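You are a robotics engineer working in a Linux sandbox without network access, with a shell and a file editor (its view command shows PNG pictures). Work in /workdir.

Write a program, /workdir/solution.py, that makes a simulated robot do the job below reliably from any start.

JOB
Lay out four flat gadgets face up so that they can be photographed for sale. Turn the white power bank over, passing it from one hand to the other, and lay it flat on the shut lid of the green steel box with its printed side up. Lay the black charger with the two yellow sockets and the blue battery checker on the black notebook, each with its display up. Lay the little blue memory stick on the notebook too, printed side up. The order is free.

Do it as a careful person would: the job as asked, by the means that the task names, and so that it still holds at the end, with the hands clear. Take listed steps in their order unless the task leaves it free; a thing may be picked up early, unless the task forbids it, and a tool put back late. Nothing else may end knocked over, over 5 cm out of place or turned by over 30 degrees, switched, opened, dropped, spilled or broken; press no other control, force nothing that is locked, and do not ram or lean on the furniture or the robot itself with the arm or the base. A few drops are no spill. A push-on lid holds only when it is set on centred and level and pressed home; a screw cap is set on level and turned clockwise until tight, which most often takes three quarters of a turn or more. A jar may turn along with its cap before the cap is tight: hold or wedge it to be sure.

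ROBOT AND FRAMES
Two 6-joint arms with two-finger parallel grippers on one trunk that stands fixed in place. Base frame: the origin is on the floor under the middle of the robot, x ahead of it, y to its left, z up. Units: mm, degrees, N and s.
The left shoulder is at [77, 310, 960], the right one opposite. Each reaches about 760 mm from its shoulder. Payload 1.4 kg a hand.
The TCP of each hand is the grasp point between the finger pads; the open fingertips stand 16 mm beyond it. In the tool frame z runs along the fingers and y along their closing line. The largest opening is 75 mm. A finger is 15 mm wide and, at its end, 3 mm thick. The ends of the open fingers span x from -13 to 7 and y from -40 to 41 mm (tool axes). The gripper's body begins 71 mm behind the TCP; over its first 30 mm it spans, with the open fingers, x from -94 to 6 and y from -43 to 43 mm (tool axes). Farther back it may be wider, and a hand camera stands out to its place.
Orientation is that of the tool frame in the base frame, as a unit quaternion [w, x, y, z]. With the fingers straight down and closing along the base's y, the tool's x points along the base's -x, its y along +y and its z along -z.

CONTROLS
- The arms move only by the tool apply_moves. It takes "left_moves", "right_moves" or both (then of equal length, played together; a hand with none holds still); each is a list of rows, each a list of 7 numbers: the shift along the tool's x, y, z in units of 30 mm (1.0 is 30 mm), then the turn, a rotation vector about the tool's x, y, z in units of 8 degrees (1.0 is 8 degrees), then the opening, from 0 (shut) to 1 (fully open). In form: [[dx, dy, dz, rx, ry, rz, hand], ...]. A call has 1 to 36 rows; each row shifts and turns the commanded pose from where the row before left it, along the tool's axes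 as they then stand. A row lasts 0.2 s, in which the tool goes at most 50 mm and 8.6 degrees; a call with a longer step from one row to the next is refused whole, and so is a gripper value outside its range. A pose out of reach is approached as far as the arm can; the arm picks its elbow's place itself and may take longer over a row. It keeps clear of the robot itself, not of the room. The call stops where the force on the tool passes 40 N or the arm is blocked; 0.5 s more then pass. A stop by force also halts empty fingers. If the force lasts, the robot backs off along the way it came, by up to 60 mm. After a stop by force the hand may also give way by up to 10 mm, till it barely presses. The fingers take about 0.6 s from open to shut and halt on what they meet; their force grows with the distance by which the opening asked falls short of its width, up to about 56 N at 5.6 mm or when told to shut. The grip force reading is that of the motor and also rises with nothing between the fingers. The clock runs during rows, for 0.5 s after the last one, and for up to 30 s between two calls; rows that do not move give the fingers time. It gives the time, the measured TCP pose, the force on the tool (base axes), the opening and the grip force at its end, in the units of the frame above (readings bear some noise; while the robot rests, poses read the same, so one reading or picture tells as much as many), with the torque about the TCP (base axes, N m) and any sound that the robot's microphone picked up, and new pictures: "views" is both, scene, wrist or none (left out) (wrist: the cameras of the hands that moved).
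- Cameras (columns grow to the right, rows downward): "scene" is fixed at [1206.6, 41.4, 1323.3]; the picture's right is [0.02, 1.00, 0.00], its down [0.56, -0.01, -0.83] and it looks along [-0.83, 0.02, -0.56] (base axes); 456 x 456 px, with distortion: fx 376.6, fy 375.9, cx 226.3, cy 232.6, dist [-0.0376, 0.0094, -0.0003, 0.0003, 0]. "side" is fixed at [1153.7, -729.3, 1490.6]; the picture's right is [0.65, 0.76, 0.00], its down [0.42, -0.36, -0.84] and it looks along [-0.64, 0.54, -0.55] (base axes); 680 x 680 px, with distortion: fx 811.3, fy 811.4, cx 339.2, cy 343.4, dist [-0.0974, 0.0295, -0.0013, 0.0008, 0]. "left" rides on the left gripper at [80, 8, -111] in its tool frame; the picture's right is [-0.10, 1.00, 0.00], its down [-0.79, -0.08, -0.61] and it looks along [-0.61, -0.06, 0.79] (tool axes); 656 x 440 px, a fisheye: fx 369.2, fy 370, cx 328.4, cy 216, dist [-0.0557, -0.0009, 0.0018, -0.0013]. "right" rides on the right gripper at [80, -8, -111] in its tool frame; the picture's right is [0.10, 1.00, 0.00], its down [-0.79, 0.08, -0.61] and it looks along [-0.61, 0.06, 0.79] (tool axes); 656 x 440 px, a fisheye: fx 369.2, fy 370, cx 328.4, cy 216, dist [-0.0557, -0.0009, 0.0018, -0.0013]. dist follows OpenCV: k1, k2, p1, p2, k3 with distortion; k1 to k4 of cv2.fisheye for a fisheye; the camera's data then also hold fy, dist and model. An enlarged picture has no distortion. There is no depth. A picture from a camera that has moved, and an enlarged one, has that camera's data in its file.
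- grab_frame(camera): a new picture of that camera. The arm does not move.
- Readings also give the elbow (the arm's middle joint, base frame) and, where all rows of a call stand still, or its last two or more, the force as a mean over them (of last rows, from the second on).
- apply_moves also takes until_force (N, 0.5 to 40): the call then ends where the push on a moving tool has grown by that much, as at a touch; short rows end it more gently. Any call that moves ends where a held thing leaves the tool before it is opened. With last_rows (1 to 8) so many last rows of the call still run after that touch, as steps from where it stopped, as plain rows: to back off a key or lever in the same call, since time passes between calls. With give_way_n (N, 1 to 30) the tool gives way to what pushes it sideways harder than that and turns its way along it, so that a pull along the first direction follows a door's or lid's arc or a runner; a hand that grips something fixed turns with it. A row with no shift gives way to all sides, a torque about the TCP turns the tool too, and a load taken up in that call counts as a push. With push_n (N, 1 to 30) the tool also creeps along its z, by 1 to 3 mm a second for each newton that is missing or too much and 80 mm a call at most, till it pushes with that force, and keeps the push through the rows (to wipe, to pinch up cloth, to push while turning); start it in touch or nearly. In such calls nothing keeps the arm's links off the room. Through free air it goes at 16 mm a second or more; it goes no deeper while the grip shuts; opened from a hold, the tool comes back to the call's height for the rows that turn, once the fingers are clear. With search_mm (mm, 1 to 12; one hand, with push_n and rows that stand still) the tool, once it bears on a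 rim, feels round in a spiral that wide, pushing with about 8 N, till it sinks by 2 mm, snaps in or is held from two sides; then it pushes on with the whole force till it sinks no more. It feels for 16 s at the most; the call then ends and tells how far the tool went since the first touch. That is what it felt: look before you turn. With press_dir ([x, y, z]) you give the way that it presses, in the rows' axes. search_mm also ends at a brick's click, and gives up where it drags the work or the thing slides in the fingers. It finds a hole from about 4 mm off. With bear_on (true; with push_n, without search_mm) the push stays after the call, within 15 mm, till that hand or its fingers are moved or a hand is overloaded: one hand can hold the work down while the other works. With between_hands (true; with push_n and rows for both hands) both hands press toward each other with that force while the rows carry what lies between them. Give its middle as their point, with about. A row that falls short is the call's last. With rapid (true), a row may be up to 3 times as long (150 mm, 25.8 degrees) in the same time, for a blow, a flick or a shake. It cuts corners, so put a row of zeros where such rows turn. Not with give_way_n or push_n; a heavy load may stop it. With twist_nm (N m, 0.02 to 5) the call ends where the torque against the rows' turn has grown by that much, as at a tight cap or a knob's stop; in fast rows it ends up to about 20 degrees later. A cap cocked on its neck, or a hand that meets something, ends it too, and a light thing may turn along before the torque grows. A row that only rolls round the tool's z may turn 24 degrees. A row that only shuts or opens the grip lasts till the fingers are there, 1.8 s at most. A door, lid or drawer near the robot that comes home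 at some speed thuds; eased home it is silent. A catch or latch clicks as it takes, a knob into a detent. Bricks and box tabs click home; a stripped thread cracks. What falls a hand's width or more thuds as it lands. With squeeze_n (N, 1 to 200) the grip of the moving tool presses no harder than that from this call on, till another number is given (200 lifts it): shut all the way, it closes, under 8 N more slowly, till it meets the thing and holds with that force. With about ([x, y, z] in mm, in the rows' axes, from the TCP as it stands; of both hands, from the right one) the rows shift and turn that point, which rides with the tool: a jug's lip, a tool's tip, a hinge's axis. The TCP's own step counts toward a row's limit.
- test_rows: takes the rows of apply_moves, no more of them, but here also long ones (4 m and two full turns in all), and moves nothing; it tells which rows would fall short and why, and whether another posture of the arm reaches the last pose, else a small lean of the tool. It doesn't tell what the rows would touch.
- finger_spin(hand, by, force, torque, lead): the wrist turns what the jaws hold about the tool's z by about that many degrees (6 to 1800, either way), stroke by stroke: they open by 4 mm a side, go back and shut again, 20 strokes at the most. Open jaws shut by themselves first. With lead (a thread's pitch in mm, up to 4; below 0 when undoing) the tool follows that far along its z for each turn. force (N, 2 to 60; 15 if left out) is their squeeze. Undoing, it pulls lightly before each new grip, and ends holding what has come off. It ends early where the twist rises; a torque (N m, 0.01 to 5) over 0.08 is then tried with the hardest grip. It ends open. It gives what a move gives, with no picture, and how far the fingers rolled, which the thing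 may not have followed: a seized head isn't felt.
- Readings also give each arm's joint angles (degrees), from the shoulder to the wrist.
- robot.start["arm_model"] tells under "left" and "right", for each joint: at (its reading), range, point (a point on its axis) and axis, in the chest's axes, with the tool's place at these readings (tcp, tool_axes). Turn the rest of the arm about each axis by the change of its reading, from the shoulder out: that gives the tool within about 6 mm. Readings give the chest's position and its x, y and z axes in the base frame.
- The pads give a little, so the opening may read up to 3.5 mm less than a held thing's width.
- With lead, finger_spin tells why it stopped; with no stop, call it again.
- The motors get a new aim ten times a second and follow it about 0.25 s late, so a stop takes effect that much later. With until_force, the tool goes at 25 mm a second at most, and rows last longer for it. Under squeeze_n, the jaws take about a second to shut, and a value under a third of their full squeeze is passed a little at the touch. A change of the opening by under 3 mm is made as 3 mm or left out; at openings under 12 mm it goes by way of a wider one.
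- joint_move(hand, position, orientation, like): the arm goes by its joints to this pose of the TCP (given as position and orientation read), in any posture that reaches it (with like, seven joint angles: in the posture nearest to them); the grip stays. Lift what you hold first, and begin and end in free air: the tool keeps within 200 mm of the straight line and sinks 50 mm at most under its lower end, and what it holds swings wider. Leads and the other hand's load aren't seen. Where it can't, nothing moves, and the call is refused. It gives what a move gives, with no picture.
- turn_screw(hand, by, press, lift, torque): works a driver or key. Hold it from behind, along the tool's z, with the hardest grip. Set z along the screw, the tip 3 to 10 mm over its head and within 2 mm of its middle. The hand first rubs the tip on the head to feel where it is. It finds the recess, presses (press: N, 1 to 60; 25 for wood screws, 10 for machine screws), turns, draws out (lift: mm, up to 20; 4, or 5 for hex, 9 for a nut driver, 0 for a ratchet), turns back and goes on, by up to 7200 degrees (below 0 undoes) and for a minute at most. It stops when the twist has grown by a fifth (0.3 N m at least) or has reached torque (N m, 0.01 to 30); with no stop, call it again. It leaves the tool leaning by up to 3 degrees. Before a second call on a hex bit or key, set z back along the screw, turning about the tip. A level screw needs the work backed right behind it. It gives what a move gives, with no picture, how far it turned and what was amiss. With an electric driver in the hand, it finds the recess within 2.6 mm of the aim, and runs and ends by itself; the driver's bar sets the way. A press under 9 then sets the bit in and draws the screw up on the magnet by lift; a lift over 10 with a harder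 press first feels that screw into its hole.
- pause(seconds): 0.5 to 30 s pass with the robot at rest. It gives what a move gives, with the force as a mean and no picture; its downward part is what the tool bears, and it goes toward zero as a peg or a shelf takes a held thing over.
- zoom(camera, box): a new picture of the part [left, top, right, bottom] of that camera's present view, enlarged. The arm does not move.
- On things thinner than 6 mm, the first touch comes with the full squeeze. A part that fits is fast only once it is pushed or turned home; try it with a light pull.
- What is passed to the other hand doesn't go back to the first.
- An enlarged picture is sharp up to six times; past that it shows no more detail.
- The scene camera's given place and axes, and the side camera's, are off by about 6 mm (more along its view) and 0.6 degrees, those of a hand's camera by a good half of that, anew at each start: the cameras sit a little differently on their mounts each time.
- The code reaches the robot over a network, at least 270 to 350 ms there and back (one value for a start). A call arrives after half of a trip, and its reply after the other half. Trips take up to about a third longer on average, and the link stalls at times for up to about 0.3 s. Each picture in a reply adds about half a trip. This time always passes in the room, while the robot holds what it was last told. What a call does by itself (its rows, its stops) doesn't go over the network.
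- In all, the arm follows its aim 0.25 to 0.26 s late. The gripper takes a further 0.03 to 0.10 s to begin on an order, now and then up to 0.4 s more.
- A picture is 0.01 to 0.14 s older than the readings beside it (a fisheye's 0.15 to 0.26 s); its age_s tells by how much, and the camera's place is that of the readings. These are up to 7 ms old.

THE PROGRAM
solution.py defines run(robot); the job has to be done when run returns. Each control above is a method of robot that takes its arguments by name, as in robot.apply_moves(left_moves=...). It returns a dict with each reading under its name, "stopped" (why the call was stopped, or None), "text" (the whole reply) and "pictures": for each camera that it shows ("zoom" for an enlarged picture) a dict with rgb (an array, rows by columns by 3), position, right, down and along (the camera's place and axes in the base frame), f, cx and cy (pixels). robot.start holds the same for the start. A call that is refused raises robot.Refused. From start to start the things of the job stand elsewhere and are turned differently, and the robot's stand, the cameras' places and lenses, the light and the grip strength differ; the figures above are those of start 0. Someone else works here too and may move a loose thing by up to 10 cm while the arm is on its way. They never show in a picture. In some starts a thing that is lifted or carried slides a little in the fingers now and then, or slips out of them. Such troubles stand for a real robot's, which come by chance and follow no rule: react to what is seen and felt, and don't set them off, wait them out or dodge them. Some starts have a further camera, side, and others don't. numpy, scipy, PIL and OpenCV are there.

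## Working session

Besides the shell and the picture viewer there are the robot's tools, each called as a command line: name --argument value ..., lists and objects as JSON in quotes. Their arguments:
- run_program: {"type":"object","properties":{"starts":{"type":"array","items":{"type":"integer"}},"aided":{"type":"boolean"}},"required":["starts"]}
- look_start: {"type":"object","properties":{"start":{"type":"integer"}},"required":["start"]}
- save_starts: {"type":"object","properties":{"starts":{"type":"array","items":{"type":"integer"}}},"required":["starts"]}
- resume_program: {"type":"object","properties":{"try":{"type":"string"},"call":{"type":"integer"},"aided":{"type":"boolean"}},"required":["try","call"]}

Start 0 reads:
time: 0.0
left_position: [344.3, 501.8, 930.6]
left_orientation: [0.002, -0.002, 1.0, 0.008]
left_force: [0.6, -0.1, 0.6]
left_torque: [0.02, 0.03, 0.02]
left_grip_width: 74.9
left_finger_force: 0.1
left_joint angles: [-31.3, 25.1, 0.0, 85.0, 69.3, 90.6, -31.1]
left_elbow: [173.0, 369.0, 1199.1]
right_position: [284.2, -177.3, 997.0]
right_orientation: [0.004, 0.0, 1.0, -0.001]
right_force: [0.7, -0.6, 0.5]
right_torque: [0.0, 0.0, -0.02]
right_grip_width: 74.9
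right_finger_force: 0.0
right_joint angles: [24.8, 4.6, 0.0, 95.8, 79.1, 90.3, 24.8]
right_elbow: [97.2, -283.0, 1222.9]
chest position: [-0.2, 0.0, 960.1]
chest axes: [[1.0, -0.0002, 0.0], [0.0002, 1.0, 0.0], [0.0, 0.0, 1.0]]
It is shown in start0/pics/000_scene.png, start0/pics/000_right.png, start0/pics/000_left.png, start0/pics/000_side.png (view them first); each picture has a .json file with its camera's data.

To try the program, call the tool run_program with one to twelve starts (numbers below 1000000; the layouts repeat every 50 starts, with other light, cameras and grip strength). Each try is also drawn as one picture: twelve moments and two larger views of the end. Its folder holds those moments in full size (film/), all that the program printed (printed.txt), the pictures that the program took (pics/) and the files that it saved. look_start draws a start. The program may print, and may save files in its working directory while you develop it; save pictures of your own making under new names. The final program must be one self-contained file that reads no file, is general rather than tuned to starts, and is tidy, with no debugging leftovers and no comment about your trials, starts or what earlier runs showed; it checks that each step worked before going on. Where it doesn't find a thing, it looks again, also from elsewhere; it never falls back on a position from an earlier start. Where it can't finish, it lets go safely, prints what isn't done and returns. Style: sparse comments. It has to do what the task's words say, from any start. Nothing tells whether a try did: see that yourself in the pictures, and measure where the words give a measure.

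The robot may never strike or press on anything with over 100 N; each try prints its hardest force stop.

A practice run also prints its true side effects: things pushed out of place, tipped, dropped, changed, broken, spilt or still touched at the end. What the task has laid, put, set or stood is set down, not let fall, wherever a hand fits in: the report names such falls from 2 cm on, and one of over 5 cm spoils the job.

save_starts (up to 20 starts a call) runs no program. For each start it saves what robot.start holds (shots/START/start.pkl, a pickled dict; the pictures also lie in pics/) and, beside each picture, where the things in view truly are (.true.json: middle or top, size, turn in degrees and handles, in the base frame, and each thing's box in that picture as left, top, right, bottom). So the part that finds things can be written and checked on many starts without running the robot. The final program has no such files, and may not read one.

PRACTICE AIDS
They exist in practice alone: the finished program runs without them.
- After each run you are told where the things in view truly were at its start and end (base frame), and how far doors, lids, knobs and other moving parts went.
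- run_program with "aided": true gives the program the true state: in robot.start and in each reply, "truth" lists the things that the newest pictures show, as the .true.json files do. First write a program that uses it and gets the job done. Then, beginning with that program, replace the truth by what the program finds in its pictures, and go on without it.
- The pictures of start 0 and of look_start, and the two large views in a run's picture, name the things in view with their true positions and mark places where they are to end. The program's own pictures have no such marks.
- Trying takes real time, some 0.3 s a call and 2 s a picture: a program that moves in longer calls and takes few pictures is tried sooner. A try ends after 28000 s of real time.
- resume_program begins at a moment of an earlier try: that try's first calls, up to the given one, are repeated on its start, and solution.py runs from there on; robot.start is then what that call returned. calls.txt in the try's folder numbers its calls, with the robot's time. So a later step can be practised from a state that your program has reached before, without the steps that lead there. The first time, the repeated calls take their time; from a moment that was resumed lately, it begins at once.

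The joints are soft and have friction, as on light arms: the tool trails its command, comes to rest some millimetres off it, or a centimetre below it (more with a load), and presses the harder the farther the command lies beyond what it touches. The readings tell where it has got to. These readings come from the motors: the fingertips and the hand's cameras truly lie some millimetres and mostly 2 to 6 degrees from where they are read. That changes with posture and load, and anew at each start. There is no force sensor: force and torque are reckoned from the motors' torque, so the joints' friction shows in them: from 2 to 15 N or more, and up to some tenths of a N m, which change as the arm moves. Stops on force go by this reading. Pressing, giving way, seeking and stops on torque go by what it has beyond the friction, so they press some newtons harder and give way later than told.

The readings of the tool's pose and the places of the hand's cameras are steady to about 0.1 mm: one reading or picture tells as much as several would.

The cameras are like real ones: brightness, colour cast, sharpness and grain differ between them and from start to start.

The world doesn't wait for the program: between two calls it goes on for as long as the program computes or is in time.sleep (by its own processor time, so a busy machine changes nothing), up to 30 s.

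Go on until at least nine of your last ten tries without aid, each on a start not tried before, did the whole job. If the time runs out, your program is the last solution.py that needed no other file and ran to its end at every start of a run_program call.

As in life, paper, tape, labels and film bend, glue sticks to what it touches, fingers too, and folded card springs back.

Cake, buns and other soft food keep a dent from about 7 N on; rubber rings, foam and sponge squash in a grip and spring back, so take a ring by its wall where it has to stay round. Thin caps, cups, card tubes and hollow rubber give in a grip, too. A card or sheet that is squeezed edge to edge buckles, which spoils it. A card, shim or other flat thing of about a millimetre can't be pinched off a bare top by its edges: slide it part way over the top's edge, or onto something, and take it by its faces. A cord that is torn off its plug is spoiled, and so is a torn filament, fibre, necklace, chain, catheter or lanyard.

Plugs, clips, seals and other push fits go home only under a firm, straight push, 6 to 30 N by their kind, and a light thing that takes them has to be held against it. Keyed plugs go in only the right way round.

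```bash
cd /workdir; ls -laR . | head -50; cat start0/pics/*.json; nproc; free -g; python3 -c "import cv2, scipy, numpy; print(cv2.__version__, scipy.__version__, numpy.__version__)"; pip list 2>/dev/null
```

```text
.:
total 16
drwxr-xr-x  4 agent agent 4096 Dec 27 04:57 .
drwxr-xr-x 22 root  root  4096 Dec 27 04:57 ..
drwxr-xr-x  2 agent agent 4096 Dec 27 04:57 pics
drwxr-xr-x  3 agent agent 4096 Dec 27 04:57 start0

./pics:
total 8
drwxr-xr-x 2 agent agent 4096 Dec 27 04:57 .
drwxr-xr-x 4 agent agent 4096 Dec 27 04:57 ..

./start0:
total 12
drwxr-xr-x 3 agent agent 4096 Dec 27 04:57 .
drwxr-xr-x 4 agent agent 4096 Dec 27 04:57 ..
drwxr-xr-x 2 agent agent 4096 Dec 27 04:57 pics

./start0/pics:
total 2308
drwxr-xr-x 2 agent agent   4096 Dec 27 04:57 .
drwxr-xr-x 3 agent agent   4096 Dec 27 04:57 ..
-rw-r--r-- 1 agent agent    275 Jan  1  1970 000_left.json
-rw-r--r-- 1 agent agent 504830 Jan  1  1970 000_left.png
-rw-r--r-- 1 agent agent    276 Jan  1  1970 000_right.json
-rw-r--r-- 1 agent agent 521060 Jan  1  1970 000_right.png
-rw-r--r-- 1 agent agent    274 Jan  1  1970 000_scene.json
-rw-r--r-- 1 agent agent 419065 Jan  1  1970 000_scene.png
-rw-r--r-- 1 agent agent    276 Jan  1  1970 000_side.json
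-rw-r--r-- 1 agent agent 881904 Jan  1  1970 000_side.png
{"position": [263.7, 507.7, 1040.6], "right": [0.0937, 0.9955, 0.0152], "down": [0.7862, -0.0834, 0.6123], "along": [0.6108, -0.0454, -0.7905], "f": 369.2, "cx": 328.4, "cy": 216.0, "fy": 370.0, "dist": [-0.0557, -0.0009, 0.0018, -0.0013], "model": "fisheye", "age_s": 0.162}{"position": [202.2, -184.6, 1106.9], "right": [-0.0975, 0.9952, -0.0032], "down": [0.7825, 0.0786, 0.6177], "along": [0.6149, 0.0577, -0.7864], "f": 369.2, "cx": 328.4, "cy": 216.0, "fy": 370.0, "dist": [-0.0557, -0.0009, 0.0018, -0.0013], "model": "fisheye", "age_s": 0.186}{"position": [1206.6, 41.4, 1323.3], "right": [0.0197, 0.9998, 0.0], "down": [0.5551, -0.0109, -0.8317], "along": [-0.8315, 0.0164, -0.5552], "f": 376.6, "cx": 226.3, "cy": 232.6, "fy": 375.9, "dist": [-0.0376, 0.0094, -0.0003, 0.0003, 0], "model": "radial", "age_s": 0.024}{"position": [1153.7, -729.3, 1490.6], "right": [0.6469, 0.7626, 0.0], "down": [0.4187, -0.3552, -0.8358], "along": [-0.6373, 0.5407, -0.5491], "f": 811.3, "cx": 339.2, "cy": 343.4, "fy": 811.4, "dist": [-0.0974, 0.0295, -0.0013, 0.0008, 0], "model": "radial", "age_s": 0.048}2
               total        used        free      shared  buff/cache   available
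Mem:               3           0           3           0           0           3
Swap:              0           0           0
4.12.0 1.16.1 2.3.5
```

View /workdir/start0/pics/000_scene.png

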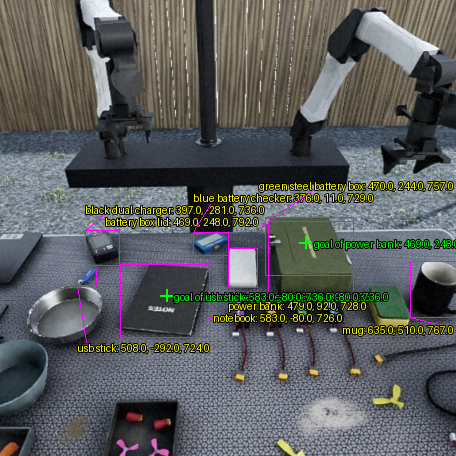

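View /workdir/start0/pics/000_side.png

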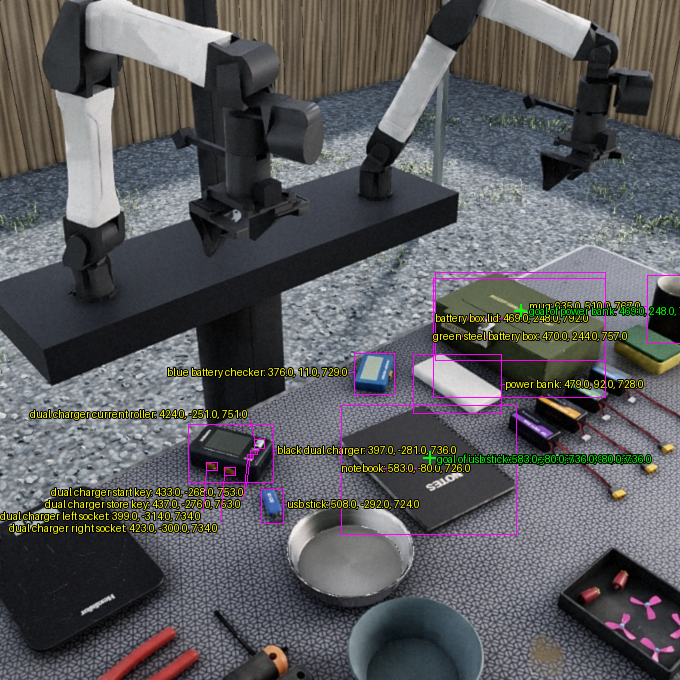

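View /workdir/start0/pics/000_left.png

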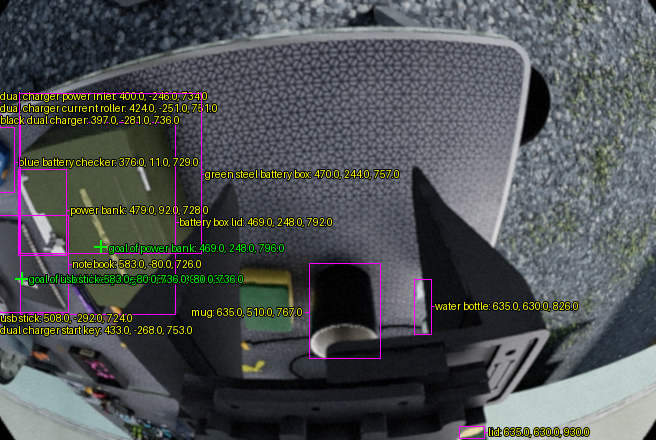

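View /workdir/start0/pics/000_right.png

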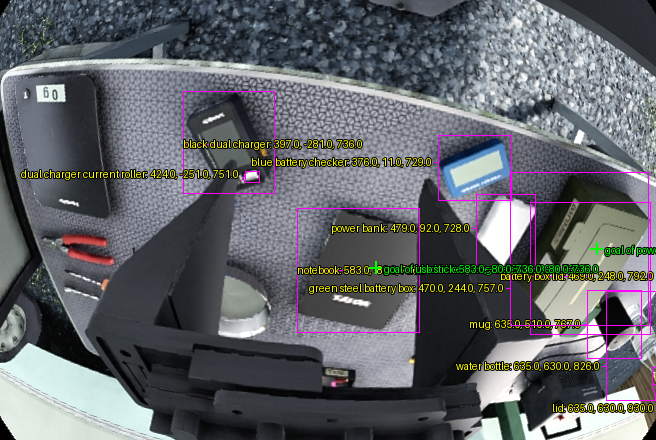

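save_starts --starts '[0,1,2,3,4,5,6,7,8,9,10,11,12,13,14,15,16,17,18,19]'

```text
shots/0: start.pkl, pics/000_scene.true.json, pics/000_right.true.json, pics/000_left.true.json, pics/000_side.true.json
shots/1: start.pkl, pics/000_scene.true.json, pics/000_right.true.json, pics/000_left.true.json, pics/000_side.true.json
shots/2: start.pkl, pics/000_scene.true.json, pics/000_right.true.json, pics/000_left.true.json, pics/000_side.true.json
shots/3: start.pkl, pics/000_scene.true.json, pics/000_right.true.json, pics/000_left.true.json, pics/000_side.true.json
shots/4: start.pkl, pics/000_scene.true.json, pics/000_right.true.json, pics/000_left.true.json, pics/000_side.true.json
shots/5: start.pkl, pics/000_scene.true.json, pics/000_right.true.json, pics/000_left.true.json, pics/000_side.true.json
shots/6: start.pkl, pics/000_scene.true.json, pics/000_right.true.json, pics/000_left.true.json, pics/000_side.true.json
shots/7: start.pkl, pics/000_scene.true.json, pics/000_right.true.json, pics/000_left.true.json, pics/000_side.true.json
shots/8: start.pkl, pics/000_scene.true.json, pics/000_right.true.json, pics/000_left.true.json, pics/000_side.true.json
shots/9: start.pkl, pics/000_scene.true.json, pics/000_right.true.json, pics/000_left.true.json, pics/000_side.true.json
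shots/10: start.pkl, pics/000_scene.true.json, pics/000_right.true.json, pics/000_left.true.json, pics/000_side.true.json
shots/11: start.pkl, pics/000_scene.true.json, pics/000_right.true.json, pics/000_left.true.json, pics/000_side.true.json
shots/12: start.pkl, pics/000_scene.true.json, pics/000_right.true.json, pics/000_left.true.json, pics/000_side.true.json
shots/13: start.pkl, pics/000_scene.true.json, pics/000_right.true.json, pics/000_left.true.json, pics/000_side.true.json
shots/14: start.pkl, pics/000_scene.true.json, pics/000_right.true.json, pics/000_left.true.json, pics/000_side.true.json
shots/15: start.pkl, pics/000_scene.true.json, pics/000_right.true.json, pics/000_left.true.json, pics/000_side.true.json
shots/16: start.pkl, pics/000_scene.true.json, pics/000_right.true.json, pics/000_left.true.json, pics/000_side.true.json
shots/17: start.pkl, pics/000_scene.true.json, pics/000_right.true.json, pics/000_left.true.json, pics/000_side.true.json
shots/18: start.pkl, pics/000_scene.true.json, pics/000_right.true.json, pics/000_left.true.json, pics/000_side.true.json
shots/19: start.pkl, pics/000_scene.true.json, pics/000_right.true.json, pics/000_left.true.json, pics/000_side.true.json
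```

```bash
cd /workdir; ls -R shots/0 shots/1; cat shots/0/pics/000_scene.true.json; echo; cat shots/0/pics/000_side.true.json; echo; python3 -c "
import pickle
s=pickle.load(open('shots/0/start.pkl','rb'))
for k,v in s.items():
    if k=='pictures':
        for c,p in v.items():
            print(c,{a:(b if a!='rgb' else b.shape) for a,b in p.items()})
    else: print(k,repr(v))
"
```

```text
shots/0:
pics
start.pkl

shots/0/pics:
000_left.json
000_left.png
000_left.true.json
000_right.json
000_right.png
000_right.true.json
000_scene.json
000_scene.png
000_scene.true.json
000_side.json
000_side.png
000_side.true.json

shots/1:
pics
start.pkl

shots/1/pics:
000_left.json
000_left.png
000_left.true.json
000_right.json
000_right.png
000_right.true.json
000_scene.json
000_scene.png
000_scene.true.json
000_side.json
000_side.png
000_side.true.json
{"time_s": 0.0, "things": [{"name": "power bank", "centre": [479.0, 92.0, 728.0], "size": [68.0, 140.0, 16.0], "yaw": 87.0, "tilt": 180, "foot_top_z": [720.0, 736.0], "box": [228, 248, 257, 287]}, {"name": "battery box lid", "centre": [469.0, 248.0, 792.0], "handles": [[408.0, 160.0, 792.0]], "moves": "turns", "axis": [-1.0, 0.0, 0.0], "pivot": [470.0, 332.0, 790.0], "now": -0.0, "shut_open": [0.0, 105.0], "box": [265, 217, 353, 275]}, {"name": "black dual charger", "centre": [397.0, -281.0, 736.0], "size": [106.0, 62.0, 33.0], "yaw": 29.0, "tilt": 0, "foot_top_z": [720.0, 753.0], "box": [85, 230, 119, 265]}, {"name": "notebook", "centre": [583.0, -80.0, 726.0], "size": [155.0, 210.0, 13.0], "yaw": -98.0, "tilt": 0, "foot_top_z": [720.0, 733.0], "box": [120, 264, 209, 337]}, {"name": "blue battery checker", "centre": [376.0, 11.0, 729.0], "size": [84.0, 50.0, 18.0], "yaw": 127.0, "tilt": 0, "foot_top_z": [720.0, 738.0], "box": [193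, 232, 228, 255]}, {"name": "usb stick", "centre": [508.0, -292.0, 724.0], "size": [58.0, 18.0, 9.0], "yaw": -22.0, "tilt": 0, "foot_top_z": [720.0, 729.0], "box": [77, 269, 96, 285]}, {"name": "dual charger current roller", "centre": [424.0, -251.0, 751.0], "handles": [[424.0, -251.0, 757.0]], "moves": "turns", "axis": [-0.48, 0.88, 0.0], "pivot": [424.0, -251.0, 751.0], "now": -0.0, "shut_open": [0.0, 360.0]}, {"name": "dual charger power inlet", "centre": [400.0, -246.0, 734.0], "moves": "slides", "axis": [0.48, -0.88, 0.0], "now": -0.0, "shut_open": [0.0, 0.0]}, {"name": "dual charger start key", "centre": [433.0, -268.0, 753.0], "handles": [[433.0, -268.0, 755.0]], "moves": "slides", "axis": [0.0, 0.0, -1.0], "now": -0.0, "shut_open": [0.0, 2.0]}, {"name": "dual charger store key", "centre": [437.0, -276.0, 753.0], "handles": [[437.0, -276.0, 755.0]], "moves": "slides", "axis": [0.0, 0.0, -1.0], "now": -0.0, "shut_open": [0.0, 2.0]}, {"name": "dual charger left socket", "centre": [399.0, -314.0, 734.0], "moves": "slides", "axis": [-0.48, 0.88, 0.0], "now": -0.0, "shut_open": [0.0, 0.0]}, {"name": "lid", "centre": [635.0, 630.0, 930.0], "size": [32.0, 32.0, 13.0], "yaw": -90.0, "tilt": 0, "foot_top_z": [923.0, 936.0]}, {"name": "dual charger right socket", "centre": [423.0, -300.0, 734.0], "moves": "slides", "axis": [-0.48, 0.88, 0.0], "now": -0.0, "shut_open": [0.0, 0.0]}, {"name": "mug", "centre": [635.0, 510.0, 767.0], "size": [116.0, 78.0, 95.0], "yaw": 30.0, "tilt": 0, "foot_top_z": [720.0, 815.0], "handles": [[682.0, 537.0, 775.0]], "box": [410, 261, 463, 317]}, {"name": "green steel battery box", "centre": [470.0, 244.0, 757.0], "size": [236.0, 172.0, 74.0], "yaw": 0.0, "tilt": 0, "foot_top_z": [720.0, 793.0], "box": [268, 221, 353, 298]}, {"name": "water bottle",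 "centre": [635.0, 630.0, 826.0], "size": [64.0, 64.0, 213.0], "yaw": -90.0, "tilt": 0, "foot_top_z": [720.0, 933.0]}]}
{"time_s": 0.0, "things": [{"name": "power bank", "centre": [479.0, 92.0, 728.0], "size": [68.0, 140.0, 16.0], "yaw": 87.0, "tilt": 180, "foot_top_z": [720.0, 736.0], "box": [413, 354, 501, 413]}, {"name": "battery box lid", "centre": [469.0, 248.0, 792.0], "handles": [[408.0, 160.0, 792.0]], "moves": "turns", "axis": [-1.0, 0.0, 0.0], "pivot": [470.0, 332.0, 790.0], "now": -0.0, "shut_open": [0.0, 105.0], "box": [435, 272, 605, 360]}, {"name": "black dual charger", "centre": [397.0, -281.0, 736.0], "size": [106.0, 62.0, 33.0], "yaw": 29.0, "tilt": 0, "foot_top_z": [720.0, 753.0], "box": [188, 424, 273, 482]}, {"name": "notebook", "centre": [583.0, -80.0, 726.0], "size": [155.0, 210.0, 13.0], "yaw": -98.0, "tilt": 0, "foot_top_z": [720.0, 733.0], "box": [341, 405, 516, 534]}, {"name": "blue battery checker", "centre": [376.0, 11.0, 729.0], "size": [84.0, 50.0, 18.0], "yaw": 127.0, "tilt": 0, "foot_top_z": [720.0, 738.0], "box": [354, 353, 394, 394]}, {"name": "usb stick", "centre": [508.0, -292.0, 724.0], "size": [58.0, 18.0, 9.0], "yaw": -22.0, "tilt": 0, "foot_top_z": [720.0, 729.0], "box": [261, 489, 283, 523]}, {"name": "dual charger current roller", "centre": [424.0, -251.0, 751.0], "handles": [[424.0, -251.0, 757.0]], "moves": "turns", "axis": [-0.48, 0.88, 0.0], "pivot": [424.0, -251.0, 751.0], "now": -0.0, "shut_open": [0.0, 360.0], "box": [254, 439, 264, 448]}, {"name": "dual charger power inlet", "centre": [400.0, -246.0, 734.0], "moves": "slides", "axis": [0.48, -0.88, 0.0], "now": -0.0, "shut_open": [0.0, 0.0]}, {"name": "dual charger start key", "centre": [433.0, -268.0, 753.0], "handles": [[433.0, -268.0, 755.0]], "moves": "slides", "axis":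 [0.0, 0.0, -1.0], "now": -0.0, "shut_open": [0.0, 2.0], "box": [250, 450, 257, 454]}, {"name": "dual charger store key", "centre": [437.0, -276.0, 753.0], "handles": [[437.0, -276.0, 755.0]], "moves": "slides", "axis": [0.0, 0.0, -1.0], "now": -0.0, "shut_open": [0.0, 2.0], "box": [247, 454, 253, 458]}, {"name": "dual charger left socket", "centre": [399.0, -314.0, 734.0], "moves": "slides", "axis": [-0.48, 0.88, 0.0], "now": -0.0, "shut_open": [0.0, 0.0], "box": [206, 462, 217, 470]}, {"name": "lid", "centre": [635.0, 630.0, 930.0], "size": [32.0, 32.0, 13.0], "yaw": -90.0, "tilt": 0, "foot_top_z": [923.0, 936.0]}, {"name": "dual charger right socket", "centre": [423.0, -300.0, 734.0], "moves": "slides", "axis": [-0.48, 0.88, 0.0], "now": -0.0, "shut_open": [0.0, 0.0], "box": [224, 467, 235, 475]}, {"name": "mug", "centre": [635.0, 510.0, 767.0], "size": [116.0, 78.0, 95.0], "yaw": 30.0, "tilt": 0, "foot_top_z": [720.0, 815.0], "handles": [[682.0, 537.0, 775.0]], "box": [647, 275, 688, 343]}, {"name": "green steel battery box", "centre": [470.0, 244.0, 757.0], "size": [236.0, 172.0, 74.0], "yaw": 0.0, "tilt": 0, "foot_top_z": [720.0, 793.0], "box": [433, 278, 605, 397]}, {"name": "water bottle", "centre": [635.0, 630.0, 826.0], "size": [64.0, 64.0, 213.0], "yaw": -90.0, "tilt": 0, "foot_top_z": [720.0, 933.0]}]}
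stopped None
text 'time: 0.0\nleft_position: [344.3, 501.8, 930.6]\nleft_orientation: [0.002, -0.002, 1.0, 0.008]\nleft_force: [0.6, -0.1, 0.6]\nleft_torque: [0.02, 0.03, 0.02]\nleft_grip_width: 74.9\nleft_finger_force: 0.1\nleft_joint angles: [-31.3, 25.1, 0.0, 85.0, 69.3, 90.6, -31.1]\nleft_elbow: [173.0, 369.0, 1199.1]\nright_position: [284.2, -177.3, 997.0]\nright_orientation: [0.004, 0.0, 1.0, -0.001]\nright_force: [0.7, -0.6, 0.5]\nright_torque: [0.0, 0.0, -0.02]\nright_grip_width: 74.9\nright_finger_force: 0.0\nright_joint angles: [24.8, 4.6, 0.0, 95.8, 79.1, 90.3, 24.8]\nright_elbow: [97.2, -283.0, 1222.9]\nchest position: [-0.2, 0.0, 960.1]\nchest axes: [[1.0, -0.0002, 0.0], [0.0002, 1.0, 0.0], [0.0, 0.0, 1.0]]'
time 0.0
left_position [344.3, 501.8, 930.6]
left_orientation [0.002, -0.002, 1.0, 0.008]
left_force [0.6, -0.1, 0.6]
left_torque [0.02, 0.03, 0.02]
left_grip_width 74.9
left_finger_force 0.1
left_joint angles [-31.3, 25.1, 0.0, 85.0, 69.3, 90.6, -31.1]
left_elbow [173.0, 369.0, 1199.1]
right_position [284.2, -177.3, 997.0]
right_orientation [0.004, 0.0, 1.0, -0.001]
right_force [0.7, -0.6, 0.5]
right_torque [0.0, 0.0, -0.02]
right_grip_width 74.9
right_finger_force 0.0
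right_joint angles [24.8, 4.6, 0.0, 95.8, 79.1, 90.3, 24.8]
right_elbow [97.2, -283.0, 1222.9]
chest position [-0.2, 0.0, 960.1]
chest axes [[1.0, -0.0002, 0.0], [0.0002, 1.0, 0.0], [0.0, 0.0, 1.0]]
scene {'position': array([1206.6,   41.4, 1323.3]), 'right': array([0.0197, 0.9998, 0.    ]), 'down': array([ 0.5551, -0.0109, -0.8317]), 'along': array([-0.8315,  0.0164, -0.5552]), 'f': 376.6, 'cx': 226.3, 'cy': 232.6, 'fy': 375.9, 'dist': array([-0.0376,  0.0094, -0.0003,  0.0003,  0.    ]), 'model': 'radial', 'age_s': 0.024, 'rgb': (456, 456, 3)}
right {'position': array([ 202.2, -184.6, 1106.9]), 'right': array([-0.0975,  0.9952, -0.0032]), 'down': array([0.7825, 0.0786, 0.6177]), 'along': array([ 0.6149,  0.0577, -0.7864]), 'f': 369.2, 'cx': 328.4, 'cy': 216.0, 'fy': 370.0, 'dist': array([-0.0557, -0.0009,  0.0018, -0.0013]), 'model': 'fisheye', 'age_s': 0.186, 'rgb': (440, 656, 3)}
left {'position': array([ 263.7,  507.7, 1040.6]), 'right': array([0.0937, 0.9955, 0.0152]), 'down': array([ 0.7862, -0.0834,  0.6123]), 'along': array([ 0.6108, -0.0454, -0.7905]), 'f': 369.2, 'cx': 328.4, 'cy': 216.0, 'fy': 370.0, 'dist': array([-0.0557, -0.0009,  0.0018, -0.0013]), 'model': 'fisheye', 'age_s': 0.162, 'rgb': (440, 656, 3)}
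side {'position': array([1153.7, -729.3, 1490.6]), 'right': array([0.6469, 0.7626, 0.    ]), 'down': array([ 0.4187, -0.3552, -0.8358]), 'along': array([-0.6373,  0.5407, -0.5491]), 'f': 811.3, 'cx': 339.2, 'cy': 343.4, 'fy': 811.4, 'dist': array([-0.0974,  0.0295, -0.0013,  0.0008,  0.    ]), 'model': 'radial', 'age_s': 0.048, 'rgb': (680, 680, 3)}
arm_model {'left': {'at': [-31.3, 25.15, 0.0, 84.98, 69.25, 90.64, -31.14], 'range': [[-148.0, 173.0], [-88.0, 118.0], [0.0, 0.0], [2.0, 175.0], [-88.0, 88.0], [2.0, 178.0], [-118.0, 118.0]], 'point': [[60.0, 300.0, -40.9], [77.1, 310.4, 0.0], [77.1, 310.4, 0.0], [173.0, 368.7, 239.0], [387.1, 498.9, 211.0], [421.6, 519.9, 137.4], [387.9, 499.9, 101.7]], 'axis': [[0.0, 0.0, -1.0], [-0.5196, 0.8544, 0.0], [0.0, 0.0, 0.0], [-0.5196, 0.8544, 0.0], [-0.5196, 0.8544, 0.0], [0.8544, 0.5196, 0.0108], [-0.0035, -0.0152, 0.9999]], 'slides': [False, False, False, False, False, False, False], 'tcp': [344.4, 501.7, -29.4], 'tool_axes': [[-1.0, -0.003, -0.0035], [-0.003, 0.9999, 0.0152], [0.0035, 0.0152, -0.9999]]}, 'right': {'at': [24.78, 4.64, 0.0, 95.84, 79.1, 90.34, 24.81], 'range': [[-148.0, 173.0], [-88.0, 118.0], [0.0, 0.0], [2.0, 175.0], [-88.0, 88.0], [2.0, 178.0], [-118.0, 118.0]], 'point': [[60.0, -300.0, -40.9], [78.1, -291.6, 0.0], [78.1, -291.6, 0.0], [97.6, -282.6, 263.1], [326.2, -177.1, 277.6], [362.6, -160.3, 203.9], [327.0, -177.0, 168.3]], 'axis': [[0.0, 0.0, 1.0], [-0.4191, 0.9079, 0.0], [0.0, 0.0, 0.0], [-0.4191, 0.9079, 0.0], [-0.4191, 0.9079, 0.0], [-0.9079, -0.4191, -0.0073], [0.0091, -0.0023, -1.0]], 'slides': [False, False, False, False, False, False, False], 'tcp': [284.2, -177.3, 36.9], 'tool_axes': [[-1.0, 0.0005, -0.0091], [0.0005, 1.0, -0.0023], [0.0091, -0.0023, -1.0]]}}
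```

save_starts --starts '[20,21,22,23,24,25,26,27,28,29]'

```text
shots/20: start.pkl, pics/000_scene.true.json, pics/000_right.true.json, pics/000_left.true.json, pics/000_side.true.json
shots/21: start.pkl, pics/000_scene.true.json, pics/000_right.true.json, pics/000_left.true.json, pics/000_side.true.json
shots/22: start.pkl, pics/000_scene.true.json, pics/000_right.true.json, pics/000_left.true.json, pics/000_side.true.json
shots/23: start.pkl, pics/000_scene.true.json, pics/000_right.true.json, pics/000_left.true.json, pics/000_side.true.json
shots/24: start.pkl, pics/000_scene.true.json, pics/000_right.true.json, pics/000_left.true.json, pics/000_side.true.json
shots/25: start.pkl, pics/000_scene.true.json, pics/000_right.true.json, pics/000_left.true.json, pics/000_side.true.json
shots/26: start.pkl, pics/000_scene.true.json, pics/000_right.true.json, pics/000_left.true.json, pics/000_side.true.json
shots/27: start.pkl, pics/000_scene.true.json, pics/000_right.true.json, pics/000_left.true.json, pics/000_side.true.json
shots/28: start.pkl, pics/000_scene.true.json, pics/000_right.true.json, pics/000_left.true.json, pics/000_side.true.json
shots/29: start.pkl, pics/000_scene.true.json, pics/000_right.true.json, pics/000_left.true.json, pics/000_side.true.json
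```

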